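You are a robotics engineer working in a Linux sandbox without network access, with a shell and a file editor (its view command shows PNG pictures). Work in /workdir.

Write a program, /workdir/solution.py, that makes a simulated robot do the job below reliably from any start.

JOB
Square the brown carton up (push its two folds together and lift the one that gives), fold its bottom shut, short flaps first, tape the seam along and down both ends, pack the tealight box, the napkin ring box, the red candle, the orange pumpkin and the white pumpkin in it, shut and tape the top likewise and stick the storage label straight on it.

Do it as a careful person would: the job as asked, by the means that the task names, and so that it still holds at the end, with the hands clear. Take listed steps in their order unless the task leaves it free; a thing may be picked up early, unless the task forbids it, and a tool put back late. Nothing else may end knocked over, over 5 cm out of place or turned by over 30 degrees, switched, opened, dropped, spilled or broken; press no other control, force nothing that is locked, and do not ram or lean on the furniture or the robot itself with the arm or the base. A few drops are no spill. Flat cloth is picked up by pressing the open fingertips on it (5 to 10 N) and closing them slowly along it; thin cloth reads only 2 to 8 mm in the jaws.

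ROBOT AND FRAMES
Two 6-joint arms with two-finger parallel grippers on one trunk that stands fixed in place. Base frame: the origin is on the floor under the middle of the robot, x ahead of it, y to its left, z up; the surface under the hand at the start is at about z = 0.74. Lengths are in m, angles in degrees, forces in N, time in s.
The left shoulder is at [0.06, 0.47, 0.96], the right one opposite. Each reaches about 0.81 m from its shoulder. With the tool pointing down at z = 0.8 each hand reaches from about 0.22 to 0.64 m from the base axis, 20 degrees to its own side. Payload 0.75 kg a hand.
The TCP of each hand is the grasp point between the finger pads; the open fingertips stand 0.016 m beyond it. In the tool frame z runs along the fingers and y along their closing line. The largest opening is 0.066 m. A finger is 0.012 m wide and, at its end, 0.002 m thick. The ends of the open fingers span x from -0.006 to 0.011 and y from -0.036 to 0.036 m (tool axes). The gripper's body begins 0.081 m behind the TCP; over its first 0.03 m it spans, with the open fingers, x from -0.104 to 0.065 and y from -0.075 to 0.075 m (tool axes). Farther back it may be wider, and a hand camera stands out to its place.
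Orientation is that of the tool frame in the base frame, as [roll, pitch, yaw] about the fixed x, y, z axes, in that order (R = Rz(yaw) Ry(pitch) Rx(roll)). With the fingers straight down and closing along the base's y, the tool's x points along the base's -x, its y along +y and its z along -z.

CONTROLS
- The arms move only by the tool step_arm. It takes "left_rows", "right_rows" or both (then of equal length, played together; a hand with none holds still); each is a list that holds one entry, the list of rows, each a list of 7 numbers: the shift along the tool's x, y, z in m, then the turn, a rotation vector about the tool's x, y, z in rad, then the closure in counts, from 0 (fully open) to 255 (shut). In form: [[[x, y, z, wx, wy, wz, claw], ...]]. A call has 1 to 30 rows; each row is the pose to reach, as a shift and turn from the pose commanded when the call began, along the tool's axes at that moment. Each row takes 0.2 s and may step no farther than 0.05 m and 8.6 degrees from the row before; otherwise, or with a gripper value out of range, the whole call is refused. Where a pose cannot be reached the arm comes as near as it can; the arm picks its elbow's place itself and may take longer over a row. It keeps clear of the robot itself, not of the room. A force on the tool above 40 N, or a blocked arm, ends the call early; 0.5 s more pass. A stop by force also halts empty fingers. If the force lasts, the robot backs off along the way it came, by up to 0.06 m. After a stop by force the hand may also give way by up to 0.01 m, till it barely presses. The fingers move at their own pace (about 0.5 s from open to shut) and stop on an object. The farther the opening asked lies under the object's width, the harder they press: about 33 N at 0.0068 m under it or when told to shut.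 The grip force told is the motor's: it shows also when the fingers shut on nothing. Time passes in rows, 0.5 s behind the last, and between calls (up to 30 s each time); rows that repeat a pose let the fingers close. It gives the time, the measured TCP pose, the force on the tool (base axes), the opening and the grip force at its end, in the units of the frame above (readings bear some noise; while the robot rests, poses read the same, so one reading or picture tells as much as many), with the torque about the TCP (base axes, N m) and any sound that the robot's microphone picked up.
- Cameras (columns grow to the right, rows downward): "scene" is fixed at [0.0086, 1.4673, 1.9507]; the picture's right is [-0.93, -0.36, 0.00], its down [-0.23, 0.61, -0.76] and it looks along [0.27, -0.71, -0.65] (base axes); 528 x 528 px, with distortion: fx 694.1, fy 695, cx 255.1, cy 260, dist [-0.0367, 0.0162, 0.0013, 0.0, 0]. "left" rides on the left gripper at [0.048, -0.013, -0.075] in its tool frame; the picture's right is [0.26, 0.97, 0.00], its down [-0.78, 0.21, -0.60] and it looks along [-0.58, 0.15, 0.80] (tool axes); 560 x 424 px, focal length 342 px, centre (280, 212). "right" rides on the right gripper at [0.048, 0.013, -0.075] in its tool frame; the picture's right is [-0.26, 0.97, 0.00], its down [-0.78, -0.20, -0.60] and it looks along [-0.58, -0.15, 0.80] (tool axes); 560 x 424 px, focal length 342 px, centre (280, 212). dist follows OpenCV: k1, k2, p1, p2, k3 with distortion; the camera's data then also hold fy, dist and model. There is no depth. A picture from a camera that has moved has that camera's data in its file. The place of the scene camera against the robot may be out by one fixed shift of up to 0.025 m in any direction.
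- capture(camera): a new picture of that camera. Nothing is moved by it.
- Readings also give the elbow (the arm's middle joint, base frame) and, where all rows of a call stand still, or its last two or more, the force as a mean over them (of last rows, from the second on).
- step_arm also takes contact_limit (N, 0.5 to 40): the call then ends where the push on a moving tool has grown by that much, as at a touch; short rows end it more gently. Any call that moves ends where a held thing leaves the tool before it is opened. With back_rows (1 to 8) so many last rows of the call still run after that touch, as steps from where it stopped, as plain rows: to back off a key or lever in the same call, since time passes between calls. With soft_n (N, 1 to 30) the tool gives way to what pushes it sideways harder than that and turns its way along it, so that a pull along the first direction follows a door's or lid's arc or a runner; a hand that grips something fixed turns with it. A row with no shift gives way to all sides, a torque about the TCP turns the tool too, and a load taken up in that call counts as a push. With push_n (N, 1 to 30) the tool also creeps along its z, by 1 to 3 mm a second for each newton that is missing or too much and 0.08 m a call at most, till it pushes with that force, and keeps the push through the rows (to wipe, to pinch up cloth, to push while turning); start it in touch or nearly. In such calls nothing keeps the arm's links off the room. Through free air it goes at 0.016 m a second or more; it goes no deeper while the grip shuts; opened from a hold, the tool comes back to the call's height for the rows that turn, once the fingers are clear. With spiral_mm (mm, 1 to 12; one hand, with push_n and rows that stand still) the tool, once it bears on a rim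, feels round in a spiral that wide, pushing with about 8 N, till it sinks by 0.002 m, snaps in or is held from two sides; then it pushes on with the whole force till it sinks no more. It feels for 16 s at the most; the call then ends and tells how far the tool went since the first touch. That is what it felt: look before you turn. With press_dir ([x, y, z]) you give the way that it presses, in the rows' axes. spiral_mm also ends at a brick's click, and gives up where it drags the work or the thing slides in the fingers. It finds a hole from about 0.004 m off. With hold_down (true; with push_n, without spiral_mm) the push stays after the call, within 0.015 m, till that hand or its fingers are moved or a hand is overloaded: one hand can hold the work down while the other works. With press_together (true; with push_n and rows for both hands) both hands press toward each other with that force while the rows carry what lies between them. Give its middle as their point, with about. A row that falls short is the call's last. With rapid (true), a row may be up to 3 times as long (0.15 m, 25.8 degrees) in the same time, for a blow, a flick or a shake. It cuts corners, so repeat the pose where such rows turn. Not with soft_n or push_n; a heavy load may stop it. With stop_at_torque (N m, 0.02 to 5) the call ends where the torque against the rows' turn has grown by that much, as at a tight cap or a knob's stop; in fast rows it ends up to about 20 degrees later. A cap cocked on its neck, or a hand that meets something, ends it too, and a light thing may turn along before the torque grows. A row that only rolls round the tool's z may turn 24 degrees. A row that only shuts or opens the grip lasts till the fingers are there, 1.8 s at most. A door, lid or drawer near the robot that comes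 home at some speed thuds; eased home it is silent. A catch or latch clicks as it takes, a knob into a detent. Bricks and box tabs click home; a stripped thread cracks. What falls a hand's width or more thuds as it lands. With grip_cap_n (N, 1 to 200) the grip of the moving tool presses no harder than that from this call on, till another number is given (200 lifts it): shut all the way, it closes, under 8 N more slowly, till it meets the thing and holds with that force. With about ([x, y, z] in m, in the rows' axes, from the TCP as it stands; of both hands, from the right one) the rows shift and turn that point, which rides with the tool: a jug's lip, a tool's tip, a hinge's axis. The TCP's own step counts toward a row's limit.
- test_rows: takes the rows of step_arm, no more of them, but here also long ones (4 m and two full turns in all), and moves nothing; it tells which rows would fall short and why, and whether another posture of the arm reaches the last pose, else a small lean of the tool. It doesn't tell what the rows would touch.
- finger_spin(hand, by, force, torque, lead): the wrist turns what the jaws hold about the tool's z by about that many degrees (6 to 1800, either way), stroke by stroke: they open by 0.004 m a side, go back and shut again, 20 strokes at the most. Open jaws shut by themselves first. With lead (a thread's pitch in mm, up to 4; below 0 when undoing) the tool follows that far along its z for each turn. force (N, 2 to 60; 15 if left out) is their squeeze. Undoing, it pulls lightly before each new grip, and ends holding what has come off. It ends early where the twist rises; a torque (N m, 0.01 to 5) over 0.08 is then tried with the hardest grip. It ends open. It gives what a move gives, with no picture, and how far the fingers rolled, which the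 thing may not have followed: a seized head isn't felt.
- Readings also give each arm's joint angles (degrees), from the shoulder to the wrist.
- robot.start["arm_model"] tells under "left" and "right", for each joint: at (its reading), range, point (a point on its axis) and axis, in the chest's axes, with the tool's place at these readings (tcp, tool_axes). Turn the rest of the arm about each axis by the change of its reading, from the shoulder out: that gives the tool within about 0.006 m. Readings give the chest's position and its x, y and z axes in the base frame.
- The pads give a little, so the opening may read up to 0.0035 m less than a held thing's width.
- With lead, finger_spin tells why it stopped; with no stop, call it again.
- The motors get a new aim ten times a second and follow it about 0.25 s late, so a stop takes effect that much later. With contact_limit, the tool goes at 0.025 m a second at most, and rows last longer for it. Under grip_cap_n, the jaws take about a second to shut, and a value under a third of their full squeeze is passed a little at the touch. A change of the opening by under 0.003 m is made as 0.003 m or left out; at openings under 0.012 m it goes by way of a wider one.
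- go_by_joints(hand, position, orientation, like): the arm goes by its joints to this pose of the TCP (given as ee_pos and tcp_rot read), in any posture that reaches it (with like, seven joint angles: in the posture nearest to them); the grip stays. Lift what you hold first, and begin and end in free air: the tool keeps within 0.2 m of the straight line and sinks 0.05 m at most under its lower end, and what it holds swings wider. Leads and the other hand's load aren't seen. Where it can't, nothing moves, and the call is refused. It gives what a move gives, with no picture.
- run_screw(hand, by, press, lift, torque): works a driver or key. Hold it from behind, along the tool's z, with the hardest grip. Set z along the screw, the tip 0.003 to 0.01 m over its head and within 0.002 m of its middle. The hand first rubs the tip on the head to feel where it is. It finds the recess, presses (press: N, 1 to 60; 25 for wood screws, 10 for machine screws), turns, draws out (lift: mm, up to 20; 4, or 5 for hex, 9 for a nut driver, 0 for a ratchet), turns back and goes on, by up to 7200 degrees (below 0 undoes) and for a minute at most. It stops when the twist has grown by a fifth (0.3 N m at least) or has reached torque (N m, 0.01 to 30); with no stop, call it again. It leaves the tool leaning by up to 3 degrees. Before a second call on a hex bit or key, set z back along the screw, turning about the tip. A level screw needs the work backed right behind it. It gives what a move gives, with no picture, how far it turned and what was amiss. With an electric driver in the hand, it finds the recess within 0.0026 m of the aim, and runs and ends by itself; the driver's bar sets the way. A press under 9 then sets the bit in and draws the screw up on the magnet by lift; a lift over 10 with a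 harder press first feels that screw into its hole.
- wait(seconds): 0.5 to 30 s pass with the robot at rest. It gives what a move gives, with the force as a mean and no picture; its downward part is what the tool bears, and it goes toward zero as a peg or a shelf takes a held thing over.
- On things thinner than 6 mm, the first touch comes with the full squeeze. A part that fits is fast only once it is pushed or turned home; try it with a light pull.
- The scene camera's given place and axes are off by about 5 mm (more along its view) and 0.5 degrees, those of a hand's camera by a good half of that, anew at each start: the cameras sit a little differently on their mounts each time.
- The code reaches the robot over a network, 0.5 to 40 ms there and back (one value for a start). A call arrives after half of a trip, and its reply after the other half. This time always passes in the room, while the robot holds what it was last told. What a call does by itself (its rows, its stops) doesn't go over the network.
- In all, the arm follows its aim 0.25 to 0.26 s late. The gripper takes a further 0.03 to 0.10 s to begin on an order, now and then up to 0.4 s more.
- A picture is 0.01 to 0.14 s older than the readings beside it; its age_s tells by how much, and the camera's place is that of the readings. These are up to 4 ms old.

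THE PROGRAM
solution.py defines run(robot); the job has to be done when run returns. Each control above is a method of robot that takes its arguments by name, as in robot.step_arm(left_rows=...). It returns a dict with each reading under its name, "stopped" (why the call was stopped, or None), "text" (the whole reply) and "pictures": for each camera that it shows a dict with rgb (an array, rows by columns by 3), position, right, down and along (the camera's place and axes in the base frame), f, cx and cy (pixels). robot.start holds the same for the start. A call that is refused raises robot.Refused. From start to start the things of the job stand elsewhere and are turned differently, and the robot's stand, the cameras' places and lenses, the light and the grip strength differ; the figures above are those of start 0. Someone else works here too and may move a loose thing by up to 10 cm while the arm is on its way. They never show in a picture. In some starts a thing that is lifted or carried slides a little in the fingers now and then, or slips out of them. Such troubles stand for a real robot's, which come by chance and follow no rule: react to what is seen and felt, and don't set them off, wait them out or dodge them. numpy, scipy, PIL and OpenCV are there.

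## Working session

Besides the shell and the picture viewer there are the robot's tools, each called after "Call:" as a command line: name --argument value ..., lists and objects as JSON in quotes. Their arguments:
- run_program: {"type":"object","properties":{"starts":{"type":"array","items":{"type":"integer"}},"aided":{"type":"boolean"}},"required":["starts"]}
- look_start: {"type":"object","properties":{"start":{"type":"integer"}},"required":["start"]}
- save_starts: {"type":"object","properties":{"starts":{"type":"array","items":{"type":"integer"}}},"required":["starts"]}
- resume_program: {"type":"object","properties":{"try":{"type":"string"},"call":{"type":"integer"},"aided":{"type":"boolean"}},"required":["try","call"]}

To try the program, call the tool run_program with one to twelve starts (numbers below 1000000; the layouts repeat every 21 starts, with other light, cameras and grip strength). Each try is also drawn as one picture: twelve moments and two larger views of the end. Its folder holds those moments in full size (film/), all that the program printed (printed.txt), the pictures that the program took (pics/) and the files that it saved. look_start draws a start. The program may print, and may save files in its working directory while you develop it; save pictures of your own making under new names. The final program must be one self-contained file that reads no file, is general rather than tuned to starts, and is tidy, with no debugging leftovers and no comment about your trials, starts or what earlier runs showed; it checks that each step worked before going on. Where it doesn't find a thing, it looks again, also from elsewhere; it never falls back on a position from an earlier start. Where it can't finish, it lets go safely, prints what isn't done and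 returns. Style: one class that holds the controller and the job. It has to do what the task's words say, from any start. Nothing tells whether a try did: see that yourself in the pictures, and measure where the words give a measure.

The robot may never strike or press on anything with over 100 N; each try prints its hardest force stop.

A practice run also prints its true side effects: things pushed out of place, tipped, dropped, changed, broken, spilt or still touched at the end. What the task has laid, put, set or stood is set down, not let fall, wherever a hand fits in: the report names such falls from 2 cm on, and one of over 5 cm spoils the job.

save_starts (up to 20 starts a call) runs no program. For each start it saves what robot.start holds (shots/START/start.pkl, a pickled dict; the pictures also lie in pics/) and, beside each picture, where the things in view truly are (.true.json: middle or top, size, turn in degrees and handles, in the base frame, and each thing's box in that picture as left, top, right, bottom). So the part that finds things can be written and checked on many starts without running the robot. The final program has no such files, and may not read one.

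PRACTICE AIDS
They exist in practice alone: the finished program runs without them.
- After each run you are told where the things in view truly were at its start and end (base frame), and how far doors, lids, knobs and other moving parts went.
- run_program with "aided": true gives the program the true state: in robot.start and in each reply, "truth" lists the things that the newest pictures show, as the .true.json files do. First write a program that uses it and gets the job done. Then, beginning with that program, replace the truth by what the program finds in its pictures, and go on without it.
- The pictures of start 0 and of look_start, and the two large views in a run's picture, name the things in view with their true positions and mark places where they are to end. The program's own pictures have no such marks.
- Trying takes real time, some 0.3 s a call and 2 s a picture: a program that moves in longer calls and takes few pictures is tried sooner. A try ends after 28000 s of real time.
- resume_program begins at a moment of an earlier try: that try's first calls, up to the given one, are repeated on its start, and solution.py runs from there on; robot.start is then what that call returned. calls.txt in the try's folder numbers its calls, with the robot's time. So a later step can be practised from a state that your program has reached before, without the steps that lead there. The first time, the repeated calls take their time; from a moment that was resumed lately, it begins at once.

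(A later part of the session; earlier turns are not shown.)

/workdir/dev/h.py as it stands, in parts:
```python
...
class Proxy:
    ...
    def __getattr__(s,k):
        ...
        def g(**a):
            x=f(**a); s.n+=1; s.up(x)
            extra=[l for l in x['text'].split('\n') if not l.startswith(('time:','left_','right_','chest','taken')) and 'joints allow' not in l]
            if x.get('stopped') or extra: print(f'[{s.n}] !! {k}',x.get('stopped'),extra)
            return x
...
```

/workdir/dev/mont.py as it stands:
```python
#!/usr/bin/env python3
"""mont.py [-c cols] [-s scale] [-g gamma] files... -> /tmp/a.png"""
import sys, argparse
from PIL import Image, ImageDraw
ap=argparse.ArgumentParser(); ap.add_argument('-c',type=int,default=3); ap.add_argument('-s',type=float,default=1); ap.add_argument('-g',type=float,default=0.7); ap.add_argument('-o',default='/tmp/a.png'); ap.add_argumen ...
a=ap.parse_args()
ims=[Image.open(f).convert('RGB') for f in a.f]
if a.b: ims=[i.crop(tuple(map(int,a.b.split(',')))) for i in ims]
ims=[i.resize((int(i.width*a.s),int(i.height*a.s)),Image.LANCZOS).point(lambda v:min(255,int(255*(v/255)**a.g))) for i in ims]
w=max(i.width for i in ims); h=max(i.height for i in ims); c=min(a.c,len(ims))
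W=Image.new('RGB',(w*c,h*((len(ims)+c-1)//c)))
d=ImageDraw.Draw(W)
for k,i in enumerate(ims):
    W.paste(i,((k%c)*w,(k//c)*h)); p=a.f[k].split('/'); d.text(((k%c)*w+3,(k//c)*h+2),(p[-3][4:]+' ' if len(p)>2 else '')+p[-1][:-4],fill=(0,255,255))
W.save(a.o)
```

Call:
resume_program --try "005_start5" --call 39 --aided true

```text
start 5: the program ran to its end; ended at 138 s after 63 calls; force stops 5, the hardest at 51 N; side effects: decor carton back bottom is still touched; picture: runs/009_start5/film.png
truly, at the start (base frame, m): brown carton middle [0.45, -0.015, 0.742], turned -90.0 degrees; tealight box middle [0.5, 0.196, 0.758], turned 86.0 degrees; brown carton inside top [0.4, -0.015, 0.828], turned -90.0 degrees; napkin ring box middle [0.525, 0.389, 0.76], turned -142.0 degrees; red candle middle [0.638, 0.074, 0.761], turned 150.0 degrees; orange pumpkin middle [0.412, 0.186, 0.762], turned -51.0 degrees; white pumpkin middle [0.377, 0.388, 0.762], turned 151.0 degrees; storage label middle [0.675, -0.44, 0.815], turned -90.0 degrees; brown carton back bottom flap middle [0.351, -0.185, 0.752], turned to 0.0 degrees (shut 90.0, open 0.0); brown carton front bottom flap middle [0.351, -0.015, 0.742], turned to 0.0 degrees (shut 90.0, open 0.0); brown carton right bottom flap middle [0.355, -0.22, 0.745], turned to -0.0 degrees (shut 90.0, open 0.0); brown carton left bottom flap middle [0.355, 0.02, 0.749], turned to 0.0 degrees (shut 90.0, open 0.0); brown carton back wall middle [0.45, -0.185, 0.752], turned to 178.0 degrees (shut 90.0, open 0.0); brown carton left wall middle [0.45, 0.02, 0.749], turned to 2.0 degrees (shut 90.0, open 0.0); brown carton right wall middle [0.45, -0.22, 0.745], turned to 2.0 degrees (shut 90.0, open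 0.0); brown carton back top flap middle [0.549, -0.185, 0.752], turned to 0.0 degrees (shut 90.0, open 0.0)
truly, at the end (base frame, m): brown carton middle [0.547, 0.17, 0.742], turned -81.0 degrees; tealight box middle [0.568, 0.338, 0.758], turned 95.0 degrees; napkin ring box middle [0.524, 0.39, 0.76], turned -143.0 degrees; red candle middle [0.731, 0.073, 0.761], turned 140.0 degrees; orange pumpkin middle [0.45, 0.314, 0.762], turned 58.0 degrees; white pumpkin middle [0.377, 0.388, 0.762], turned 151.0 degrees; storage label middle [0.675, -0.44, 0.815], turned -90.0 degrees; brown carton front bottom flap middle [0.45, 0.153, 0.742], turned to 0.0 degrees (shut 90.0, open 0.0); brown carton left bottom flap middle [0.448, 0.189, 0.748], turned to 0.3 degrees (shut 90.0, open 0.0); brown carton back bottom flap middle [0.478, -0.014, 0.751], turned to 0.5 degrees (shut 90.0, open 0.0); red tape gun middle [0.429, -0.456, 0.769], turned 10.0 degrees; brown carton left wall middle [0.541, 0.204, 0.749], turned to 2.0 degrees (shut 90.0, open 0.0); brown carton right bottom flap middle [0.487, -0.048, 0.745], turned to -0.1 degrees (shut 90.0, open 0.0); brown carton back wall middle [0.575, 0.002, 0.752], turned to 178.0 degrees (shut 90.0, open 0.0); brown carton right wall middle [0.581, -0.033, 0.745], turned to 2.0 degrees (shut 90.0, open 0.0); brown carton left top flap middle [0.635, 0.22, 0.749], turned to 0.1 degrees (shut 90.0, open 0.0)
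truly, parts that move: brown carton back bottom flap turns from 90 (shut) to 0 (open) degrees: 0 at the start, 0 to 0.5 on the way, 0.5 at the end; brown carton front bottom flap turns from 90 (shut) to 0 (open) degrees: 0 at the start, -0.1 to 0 on the way, 0 at the end; brown carton right bottom flap turns from 90 (shut) to 0 (open) degrees: -0 at the start, -0.1 to -0 on the way, -0.1 at the end; brown carton left bottom flap turns from 90 (shut) to 0 (open) degrees: 0 at the start, 0 to 0.6 on the way, 0.3 at the end; brown carton back wall turns from 90 (shut) to 0 (open) degrees: 178 at the start, 178 to 178 on the way, 178 at the end; brown carton left wall turns from 90 (shut) to 0 (open) degrees: 2 at the start, 2 to 2 on the way, 2 at the end; brown carton right wall turns from 90 (shut) to 0 (open) degrees: 2 at the start, 2 to 2 on the way, 2 at the end; brown carton back top flap turns from 90 (shut) to 0 (open) degrees: 0 at the start, 0 to 0 on the way, 0 at the end

[76] !! step_arm None ['stops so far: 3, the hardest at 51 N']
[77] !! step_arm None ['stops so far: 3, the hardest at 51 N']
[77 104s] ('r2', 12, 24, 22) rw=2 C(520 114 742 y-91 t0) |l e17,-4,14 F-2,4,2 w65.9 |r e3,1,0 F1,0,-4 w65.9
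2.0
[78] !! step_arm None ['stops so far: 3, the hardest at 51 N']
[79] !! step_arm None ['stops so far: 3, the hardest at 51 N']
[80] !! step_arm None ['stops so far: 3, the hardest at 51 N']
[81] !! step_arm None ['stops so far: 3, the hardest at 51 N']
[82] !! step_arm None ['stops so far: 3, the hardest at 51 N']
[83] !! step_arm None ['stops so far: 3, the hardest at 51 N']
[84] !! step_arm None ['stops so far: 3, the hardest at 51 N']
[85] !! step_arm stopped in row 2 (left hand): the force on the tool passed its limit at 42 N (the readings are from after the stop); the commanded pose is now the measured one ['stops so far: 4, the hardest at 51 N', 'stopped in row 2 (left hand): the force on the tool passed its limit at 42 N (the readings are from after the stop); the commanded pose is now the measured one']
[86] !! step_arm None ['stops so far: 4, the hardest at 51 N']
[87] !! step_arm None ['stops so far: 4, the hardest at 51 N']
[87 119s] ('r2', 24, 12, 22) rw=2 C(500 112 742 y-77 t0) |l e14,5,1 F0,0,-2 w65.9 |r e2,-1,0 F-1,0,-2 w65.9
2.0
[88] !! step_arm None ['stops so far: 4, the hardest at 51 N']
[89] !! step_arm None ['stops so far: 4, the hardest at 51 N']
[90] !! step_arm None ['stops so far: 4, the hardest at 51 N']
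[91] !! step_arm None ['stops so far: 4, the hardest at 51 N']
[92] !! step_arm None ['stops so far: 4, the hardest at 51 N']
[93] !! step_arm None ['stops so far: 4, the hardest at 51 N']
[94] !! step_arm stopped in row 6 (left hand): the force on the tool passed its limit at 40 N (the readings are from after the stop); the commanded pose is now the measured one ['stops so far: 5, the hardest at 51 N', 'stopped in row 6 (left hand): the force on the tool passed its limit at 40 N (the readings are from after the stop); the commanded pose is now the measured one']
[95] !! step_arm None ['stops so far: 5, the hardest at 51 N']
[96] !! step_arm None ['stops so far: 5, the hardest at 51 N']
[97] !! step_arm None ['stops so far: 5, the hardest at 51 N']
[97 134s] ('r2', 12, 12, 22) rw=2 C(521 134 742 y-79 t0) |l e16,4,4 F1,0,-3 w65.9 |r e1,0,-1 F0,0,-3 w65.9
2.0
[98] !! step_arm None ['stops so far: 5, the hardest at 51 N']
[102] !! wait None ['stops so far: 5, the hardest at 51 N']
[102 138s] MARK up
```

```bash
cd /workdir; sed -i "s/'chest','taken'))/'chest','taken','stops so far','stopped in'))/" dev/h.py; grep -v "None" runs/009_start5/printed.txt | cut -c1-170 | head; dev/mont.py -c 4 -s 0.7 $(ls runs/009_start5/film/*.png | head -8)
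```

```text
resumed 39 48.0 48.0
[47 61s] ('rt', 16, 24, 22) rw=2 C(440 68 742 y-94 t0) |l e1,0,1 F1,0,-2 w65.9 |r e4,-2,-1 F2,-1,-3 w65.9
2.0
[53] !! step_arm stopped in row 1 (left hand): the force on the tool passed its limit at 48 N (the readings are from after the stop); the commanded pose is now the measur
[57 77s] ('r2', 24, 24, 22) rw=2 C(481 89 742 y-96 t0) |l e7,-3,7 F1,-1,-1 w65.9 |r e3,0,1 F0,0,-2 w65.9
2.0
[65] !! step_arm stopped in row 1 (left hand): the force on the tool passed its limit at 42 N (the readings are from after the stop); the commanded pose is now the measur
[67 91s] ('r2', 20, 18, 22) rw=2 C(470 82 742 y-84 t0) |l e13,-2,3 F-1,2,-2 w65.9 |r e-1,0,-3 F-2,0,-1 w65.9
2.0
[73] !! step_arm stopped in row 1 (left hand): the force on the tool passed its limit at 51 N (the readings are from after the stop); the commanded pose is now the measur
```

View /tmp/a.png

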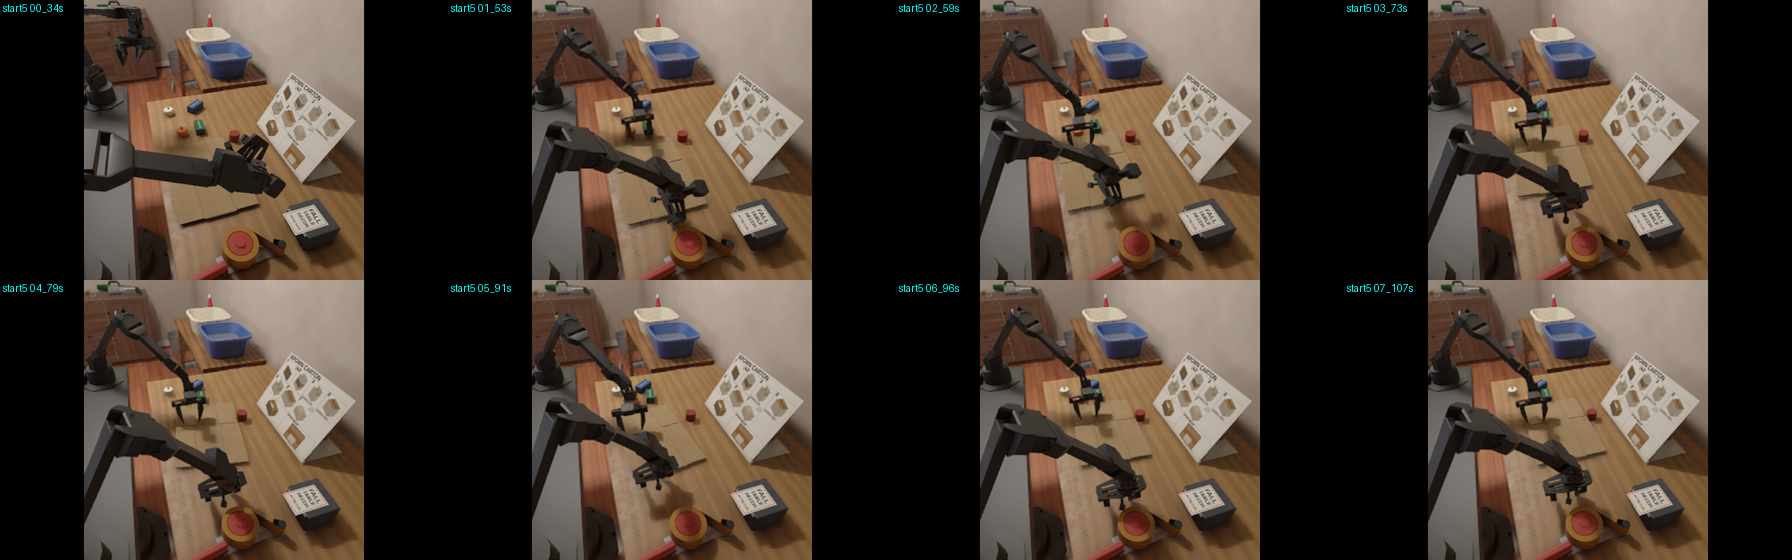

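```bash
cd /workdir && ls -la . src dev runs && cat solution.py
```

```text
.:
total 40
drwxr-xr-x  8 agent agent 4096 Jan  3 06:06 .
drwxr-xr-x 22 root  root  4096 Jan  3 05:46 ..
drwxr-xr-x  3 agent agent 4096 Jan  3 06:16 dev
drwxr-xr-x  2 agent agent 4096 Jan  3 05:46 pics
drwxr-xr-x 12 agent agent 4096 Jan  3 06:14 runs
drwxr-xr-x 22 agent agent 4096 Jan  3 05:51 shots
-rw-r--r--  1 agent agent 1418 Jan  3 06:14 solution.py
drwxr-xr-x  2 agent agent 4096 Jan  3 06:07 src
drwxr-xr-x  3 agent agent 4096 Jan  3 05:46 start0

dev:
total 68
drwxr-xr-x 3 agent agent  4096 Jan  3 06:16 .
drwxr-xr-x 8 agent agent  4096 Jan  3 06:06 ..
drwxr-xr-x 2 agent agent  4096 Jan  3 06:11 __pycache__
-rw-r--r-- 1 agent agent  4941 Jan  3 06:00 ba0.py
-rw-r--r-- 1 agent agent  3310 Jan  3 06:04 ba1.py
-rw-r--r-- 1 agent agent   207 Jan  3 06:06 build.py
-rw-r--r-- 1 agent agent  3968 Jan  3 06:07 design_survey.py
-rw-r--r-- 1 agent agent  2892 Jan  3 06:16 h.py
-rw-r--r-- 1 agent agent 22642 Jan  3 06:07 job.py
-rw-r--r-- 1 agent agent  1910 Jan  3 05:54 kin.py
-rwxr-xr-x 1 agent agent  1014 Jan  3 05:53 mont.py

runs:
total 48
drwxr-xr-x 12 agent agent 4096 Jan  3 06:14 .
drwxr-xr-x  8 agent agent 4096 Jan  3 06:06 ..
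drwxr-xr-x  3 agent agent 4096 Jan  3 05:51 002_start5
drwxr-xr-x  4 agent agent 4096 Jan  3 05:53 003_start5
drwxr-xr-x  4 agent agent 4096 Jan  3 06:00 004_start1
drwxr-xr-x  4 agent agent 4096 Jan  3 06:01 004_start15
drwxr-xr-x  4 agent agent 4096 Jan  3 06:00 004_start5
drwxr-xr-x  5 agent agent 4096 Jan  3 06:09 005_start5
drwxr-xr-x  5 agent agent 4096 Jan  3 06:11 006_start5
drwxr-xr-x  5 agent agent 4096 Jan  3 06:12 007_start5
drwxr-xr-x  5 agent agent 4096 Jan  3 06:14 008_start5
drwxr-xr-x  5 agent agent 4096 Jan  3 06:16 009_start5

src:
total 36
drwxr-xr-x 2 agent agent 4096 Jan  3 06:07 .
drwxr-xr-x 8 agent agent 4096 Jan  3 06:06 ..
-rw-r--r-- 1 agent agent 6617 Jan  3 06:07 00_head.py
-rw-r--r-- 1 agent agent 7722 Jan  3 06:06 10_ctrl.py
-rw-r--r-- 1 agent agent 5823 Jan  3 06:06 20_calib.py
-rw-r--r-- 1 agent agent 2480 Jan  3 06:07 30_see.py
import sys; sys.path.insert(0,'/workdir/dev')
from h import *
KP=np.array([43,265,227,78,37,10.4])
def run(robot):
    J=Dev(robot,'005_start5/cal'); F=J.flat
    def go(**k): J.swing(**{h:J.posture(h,T,np.radians(SURVEY[0])) for h,T in k.items()})
    def rt(p,t):
        R=turn(X,t)@aim(-Z,Y); return F@pose(np.array(p)-R@[0.002,-0.033,TIP],R)
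    def lf(p,t): return F@at_tip(p,turn(X,-t)@aim(-Z,X))
    def r2(p,t): return F@at_tip(np.array(p)-[0,0.004,0],turn(X,t)@aim(-Z,-X))
    def push(h,T,f):
        q=J.posture(h,T); P,A,t=arm_chain(h,q); return J.tool_at(h,q+np.cross(A,apply(t,[0,0,TIP])-P)@f/KP)
    go(left=lf([0,0.135,0.12],12),right=rt([0,-0.305,0.12],30))
    for fn,tr,tl in ((rt,16,24),(r2,24,24),(r2,20,18),(r2,12,24),(r2,24,12),(r2,12,12)):
        J.move(left=lf([0,0.132,0.03],tl),right=fn([0,-0.31,0.03],tr))
        J.move(left=lf([0,0.132,0.004],tl),right=fn([0,-0.31,0.004],tr),exact=True)
        a,b=lf([0,0.123,0.001],tl),fn([0,-0.29,0.001],tr)
        J.move(left=a,right=b,speed=0.02)
        for f in (8,15,22):
            J.move(left=push('left',a,-f*Y),right=push('right',b,f*Y+Z),speed=0.03)
            if J.robot.T['right wall']['now']>5: break
        J.st((fn.__name__,tr,tl,f)); print(J.robot.T['right wall']['now'])
        if J.robot.T['right wall']['now']>5: break
        J.move(left=a,right=b,speed=0.05)
    J.snap(); J.look('right'); J.look('left')
    J.mark('up')
```

```bash
cd /workdir && cat src/00_head.py src/10_ctrl.py
```

```text
"""Erect, tape, pack, close and label a carton with two arms."""
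import itertools
from types import SimpleNamespace

import cv2
import numpy as np
from scipy import ndimage, optimize
from scipy.spatial.transform import Rotation

HANDS = ("left", "right")
SIDE = {"left": -1.0, "right": 1.0}
TABLE = 0.74
X, Y, Z = np.eye(3)

# The arms: links, joint ranges and how their soft servos trail a command.
SHOULDER = {"left": np.array([0.06, 0.47, 0.96]), "right": np.array([0.06, -0.47, 0.96])}
UPPER_ARM = np.array([0.0595, 0.0, 0.3])
FOREARM = 0.3
WRIST_TO_TCP = 0.1997
TIP = 0.016
JOINT_RANGE = np.radians([[-175, 175], [-104, 70], [2, 178], [-175, 175], [-105, 126], [-175, 175]])
SAG_PER_NM = np.radians([0.0, 0.149, 0.156, 0.65, 0.3, 2.8])
FRICTION = np.radians([0.1, 0.116, 0.42, 0.12, 0.19, 0.2])
FRICTION_PER_NM = np.radians([0.0, 0.093, 0.0, 0.0, 0.0, 0.0])
ROW_TIME = 0.2
OPEN, SHUT = 0, 255

# Joint angles (degrees) from which each hand looks over the table.
SURVEY = [(20, 5, 95, 0, 95, 20), (0, 15, 100, 65, 75, 20), (25, 30, 50, 50, 70, 105), (45, 10, 65, 10, 85, 140),
          (45, 10, 90, -25, 115, -35), (30, 25, 60, -35, 100, -55), (50, 15, 80, -55, 55, -100),
          (35, -10, 120, -50, 75, -80), (35, -15, 105, 5, 105, -10)]


class Unfinished(Exception):
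    """A step of the job could not be done."""


def unit(v):
    v = np.asarray(v, float)
    return v / np.linalg.norm(v, axis=-1, keepdims=True)


def turn(axis, degrees):
    """Rotation matrix about an axis."""
    return cv2.Rodrigues(np.asarray(axis, float) * np.radians(degrees))[0]


def pose(position=(0, 0, 0), rotation=None):
    out = np.eye(4)
    out[:3, 3] = position
    if rotation is not None:
        out[:3, :3] = rotation
    return out


def inverse(frame):
    return pose(-frame[:3, :3].T @ frame[:3, 3], frame[:3, :3].T)


def apply(frame, points):
    return np.asarray(points, float) @ frame[:3, :3].T + frame[:3, 3]


def rotvec(rotation):
    return Rotation.from_matrix(rotation).as_rotvec()


def blend(a, b, share):
    """The pose a share of the way from a to b."""
    swing = cv2.Rodrigues(rotvec(a[:3, :3].T @ b[:3, :3]) * share)[0]
    return pose(a[:3, 3] + share * (b[:3, 3] - a[:3, 3]), a[:3, :3] @ swing)


def gap(a, b):
    """Distance (m) and angle (degrees) between two poses."""
    return (np.linalg.norm(a[:3, 3] - b[:3, 3]),
            np.degrees(np.linalg.norm(rotvec(a[:3, :3].T @ b[:3, :3]))))


def aim(along, jaws):
    """Tool rotation with the fingers along one direction and closing as nearly as can be along another."""
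    z = unit(along)
    x = unit(np.cross(jaws, z))
    return np.column_stack([x, np.cross(z, x), z])


def at_tip(point, rotation):
    """Tool pose that puts the middle between the fingertips at a point."""
    return pose(np.asarray(point, float) - TIP * rotation[:, 2], rotation)


def arm_chain(hand, q):
    """Points and axes of the six joints, and the tool's pose."""
    s, deg = SIDE[hand], np.degrees(q)
    r1 = turn(Z, s * deg[0])
    r2 = r1 @ turn(Y, deg[1])
    r3 = r2 @ turn(Y, deg[2])
    r4 = r3 @ turn(Z, s * deg[3])
    r5 = r4 @ turn(Y, deg[4])
    shoulder = SHOULDER[hand]
    elbow = shoulder + r2 @ UPPER_ARM
    wrist = elbow + FOREARM * r3[:, 2]
    points = np.array([shoulder, shoulder, elbow, wrist, wrist, wrist])
    axes = np.array([s * Z, r1[:, 1], r1[:, 1], s * r3[:, 2], r4[:, 1], s * r5[:, 2]])
    return points, axes, pose(wrist + WRIST_TO_TCP * r5[:, 2], r5 @ turn(Z, s * deg[5]))


def arm_postures(hand, tool):
    """The two sets of joint angles that give a tool pose, and how far inside its reach the wrist is."""
    s = SIDE[hand]
    w = tool[:3, 3] - WRIST_TO_TCP * tool[:3, 2] - SHOULDER[hand]
    upper, crook = np.linalg.norm(UPPER_ARM), np.arctan2(UPPER_ARM[0], UPPER_ARM[2])
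    bend = np.arccos(np.clip((w @ w - upper ** 2 - FOREARM ** 2) / (2 * upper * FOREARM), -1, 1))
    q1 = np.arctan2(w[1], w[0])
    q2 = (np.arctan2(np.hypot(w[0], w[1]), w[2]) - crook
          - np.arctan2(FOREARM * np.sin(bend), upper + FOREARM * np.cos(bend)))
    q3 = bend + crook
    rest = (turn(Z, np.degrees(q1)) @ turn(Y, np.degrees(q2 + q3))).T @ tool[:3, :3]
    postures = []
    for flip in (1, -1):
        q4 = np.arctan2(flip * rest[1, 2], flip * rest[0, 2])
        q5 = flip * np.arccos(np.clip(rest[2, 2], -1, 1))
        roll = (turn(Z, np.degrees(q4)) @ turn(Y, np.degrees(q5))).T @ rest
        postures.append(np.array([s * q1, q2, q3, s * q4, q5, s * np.arctan2(roll[1, 0], roll[0, 0])]))
    return postures, upper + FOREARM - np.linalg.norm(w)


def nearest_posture(hand, tool, near):
    postures, spare = arm_postures(hand, tool)
    return min(postures, key=lambda q: np.abs(q - near).sum()), spare


def in_range(q, margin=0.0):
    return bool((q > JOINT_RANGE[:, 0] + margin).all() and (q < JOINT_RANGE[:, 1] - margin).all())


def weight_torques(hand, q, load=None):
    """Torque of the links' weight, and of a load (mass, place in the tool frame), at each joint."""
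    points, axes, tool = arm_chain(hand, q)
    masses = [(0.79, points[1] + 0.69 * (points[2] - points[1]), 2),
              (0.73, points[2] + 0.625 * (points[3] - points[2]), 3),
              (0.75, apply(tool, [-0.008, 0.0, -0.105]), 6)]
    if load is not None:
        masses.append((load[0], apply(tool, load[1]), 6))
    torques = np.zeros(6)
    for mass, place, joints in masses:
        lever = place - points[:joints]
        torques[:joints] += 9.81 * mass * (axes[:joints, 1] * lever[:, 0] - axes[:joints, 0] * lever[:, 1])
    return torques


def camera_mount(hand):
    """Nominal pose of a hand's camera in its tool frame."""
    s = SIDE[hand]
    return pose([0.048, 0.0136 * s, -0.0748], aim([-0.5768, -0.1525 * s, 0.8025], [-0.7757, -0.2057 * s, -0.5966]))


def small_motion(shift, swing):
    return pose(shift, cv2.Rodrigues(np.asarray(swing, float))[0])


def project(view, points):
    """Pixels at which points show in a view, and their depths."""
    local = apply(inverse(view.frame), points)
    depth = local[..., 2]
    flat = local[..., :2] / np.maximum(depth, 1e-3)[..., None]
    return flat * view.f + view.centre, depth


def sight(view, pixels):
    """Unit rays through pixels, in the camera's axes."""
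    flat = (np.asarray(pixels, float) - view.centre) / view.f
    return unit(np.concatenate([flat, np.ones_like(flat[..., :1])], axis=-1))


def on_level(view, pixels, height):
    """Where the rays through pixels meet a level plane."""
    rays = sight(view, pixels) @ view.frame[:3, :3].T
    return view.frame[:3, 3] + rays * ((height - view.frame[2, 3]) / rays[..., 2:])


class CartonPacker:
    """Drives the two arms through the job."""

    def __init__(self, robot):
        self.robot = robot
        self.arms = {}
        for hand in HANDS:
            q = np.radians(np.delete(robot.start[f"{hand}_joint angles"], 2))
            self.arms[hand] = SimpleNamespace(
                read=q, goal=q, sent=None, lean=np.zeros(6), trim=np.zeros(6), claw=OPEN, load=None,
                offsets=np.zeros(6), base=np.eye(4), mount=camera_mount(hand), width=0.066, force=np.zeros(3))
        self.note(robot.start)

    # ---------------------------------------------------------------- the controller

    def note(self, reply):
        """Take over the readings of a reply."""
        self.reply = reply
        for hand, arm in self.arms.items():
            rotation = Rotation.from_euler("xyz", reply[f"{hand}_tcp_rot"], degrees=True).as_matrix()
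            told = np.radians(np.delete(reply[f"{hand}_joint angles"], 2))
            fine = nearest_posture(hand, pose(reply[f"{hand}_ee_pos"], rotation), told)[0]
            arm.read = fine if np.abs(fine - told).max() < 0.004 else told
            arm.width = reply[f"{hand}_width"]
            arm.force = np.array(reply[f"{hand}_force"])
        return reply

    def tool_at(self, hand, q):
        """True pose of the tool at these joint readings."""
        arm = self.arms[hand]
        return arm.base @ arm_chain(hand, q + arm.offsets)[2]

    def tool(self, hand):
        return self.tool_at(hand, self.arms[hand].read)

    def goal(self, hand):
        return self.tool_at(hand, self.arms[hand].goal)

    def postures(self, hand, tool, margin=0.03):
        """Joint readings at which the tool truly has a pose."""
        arm = self.arms[hand]
        postures, spare = arm_postures(hand, inverse(arm.base) @ tool)
        return [q - arm.offsets for q in postures if spare > 0.002 and in_range(q - arm.offsets, margin)]

    def posture(self, hand, tool, near=None):
        near = self.arms[hand].goal if near is None else near
        found = self.postures(hand, tool, 0.01)
        if not found:
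            raise Unfinished(f"the {hand} hand cannot reach {np.round(tool[:3, 3], 3)}")
        return min(found, key=lambda q: np.abs(q - near).sum())

    def command(self, hand, q):
        """The pose to ask for so that the soft joints, with their sag and friction, arrive at q."""
        arm = self.arms[hand]
        arm.lean = np.clip(arm.lean + (q - arm.goal) / np.radians(0.08), -1, 1)
        arm.goal = q
        torques = weight_torques(hand, q, arm.load)
        lead = (FRICTION + FRICTION_PER_NM * np.abs(torques)) * arm.lean - SAG_PER_NM * torques
        return arm_chain(hand, q + lead + arm.trim)[2]

    def jump(self, hand, q):
        """Go to a posture by an absolute command, which also pins down what the robot was last told."""
        arm = self.arms[hand]
        arm.trim = np.zeros(6)
        asked = self.command(hand, q)
        self.note(self.robot.go_by_joints(
            hand=hand, position=asked[:3, 3].tolist(), like=np.degrees(np.insert(q, 2, 0)).tolist(),
            orientation=Rotation.from_matrix(asked[:3, :3]).as_euler("xyz", degrees=True).tolist()))
        arm.sent = asked

    def play(self, tracks, **options):
        """Run joint tracks (hand -> postures, one a row) together; tell whether they ran to their end."""
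        count = max(len(track) for track in tracks.values())
        for first in range(0, count, 30):
            rows = {}
            for hand, track in tracks.items():
                arm = self.arms[hand]
                origin = inverse(arm.sent)
                rows[f"{hand}_rows"] = [[]]
                for k in range(first, min(first + 30, count)):
                    arm.sent = self.command(hand, track[min(k, len(track) - 1)])
                    step = origin @ arm.sent
                    rows[f"{hand}_rows"][0].append([*step[:3, 3].tolist(), *rotvec(step[:3, :3]).tolist(), arm.claw])
            reply = self.note(self.robot.step_arm(**rows, rapid=True, **options))
            if reply["stopped"]:
                for hand in tracks:
                    arm = self.arms[hand]
                    arm.goal, arm.lean = arm.read, np.zeros(6)
                    arm.sent = self.command(hand, arm.read)
                return False
        return True

    def track(self, paths, speed, spin):
        """Joint tracks that lead the tools along straight lines through their poses, in step with each other."""
        last = {hand: self.goal(hand) for hand in paths}
        tracks = {hand: [self.arms[hand].goal] for hand in paths}
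        for k in range(max(len(path) for path in paths.values())):
            ends = {hand: path[min(k, len(path) - 1)] for hand, path in paths.items()}
            time = ROW_TIME
            for hand, end in ends.items():
                distance, angle = gap(last[hand], end)
                swing = np.degrees(np.abs(self.posture(hand, end, tracks[hand][-1]) - tracks[hand][-1]).max())
                time = max(time, distance / speed, angle / spin, swing / 80)
            rows = int(np.ceil(time / ROW_TIME - 1e-6))
            for hand, end in ends.items():
                for row in range(1, rows + 1):
                    q = self.posture(hand, blend(last[hand], end, row / rows), tracks[hand][-1])
                    if np.abs(q - tracks[hand][-1]).max() > 1.0:
                        raise Unfinished(f"the {hand} wrist cannot follow the way to {np.round(end[:3, 3], 3)}")
                    tracks[hand].append(q)
            last = ends
        return {hand: track[1:] for hand, track in tracks.items()}

    def move(self, speed=0.15, spin=50, exact=False, **paths):
        """Move hands through true tool poses, as in move(left=pose, right=[pose, pose])."""
        paths = {hand: [path] if isinstance(path, np.ndarray) else list(path) for hand, path in paths.items()}
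        done = self.play(self.track(paths, speed, spin))
        if done and exact:
            self.settle(*paths)
        return done

    def swing(self, **postures):
        """Move hands through free air by turning their joints evenly to these postures."""
        rows = 1
        for hand, q in postures.items():
            self.arms[hand].trim = np.zeros(6)
            change = np.abs(q - self.arms[hand].goal)
            rows = max(rows, change.sum() / 0.33, change @ [0.6, 0.6, 0.4, 0.15, 0.2, 0.0] / 0.08)
        shares = np.linspace(0, 1, int(np.ceil(rows)) + 1)[1:, None]
        return self.play({hand: self.arms[hand].goal + shares * (q - self.arms[hand].goal)
                          for hand, q in postures.items()})

    def settle(self, *hands, tolerance=0.0015):
        """In free air, trim the command till the tools are where they are meant to be."""
        for _ in range(3):
            off = [hand for hand in hands if gap(self.tool(hand), self.goal(hand))[0] > tolerance]
            if not off:
                return
            for hand in off:
                arm = self.arms[hand]
                error = arm.goal - arm.read
                arm.trim = arm.trim + np.clip(error, -0.03, 0.03)
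                arm.lean = np.clip(arm.lean + error / np.radians(0.15), -1, 1)
            self.play({hand: [self.arms[hand].goal] for hand in off})

    def claw(self, rows=3, cap=None, **closures):
        """Set grippers, as in claw(left=SHUT)."""
        for hand, closure in closures.items():
            self.arms[hand].claw = float(closure)
        options = {} if cap is None else {"grip_cap_n": cap}
        self.play({hand: [self.arms[hand].goal] * rows for hand in closures}, **options)

    def shifted(self, hand, shift):
        return pose(shift) @ self.goal(hand)
```

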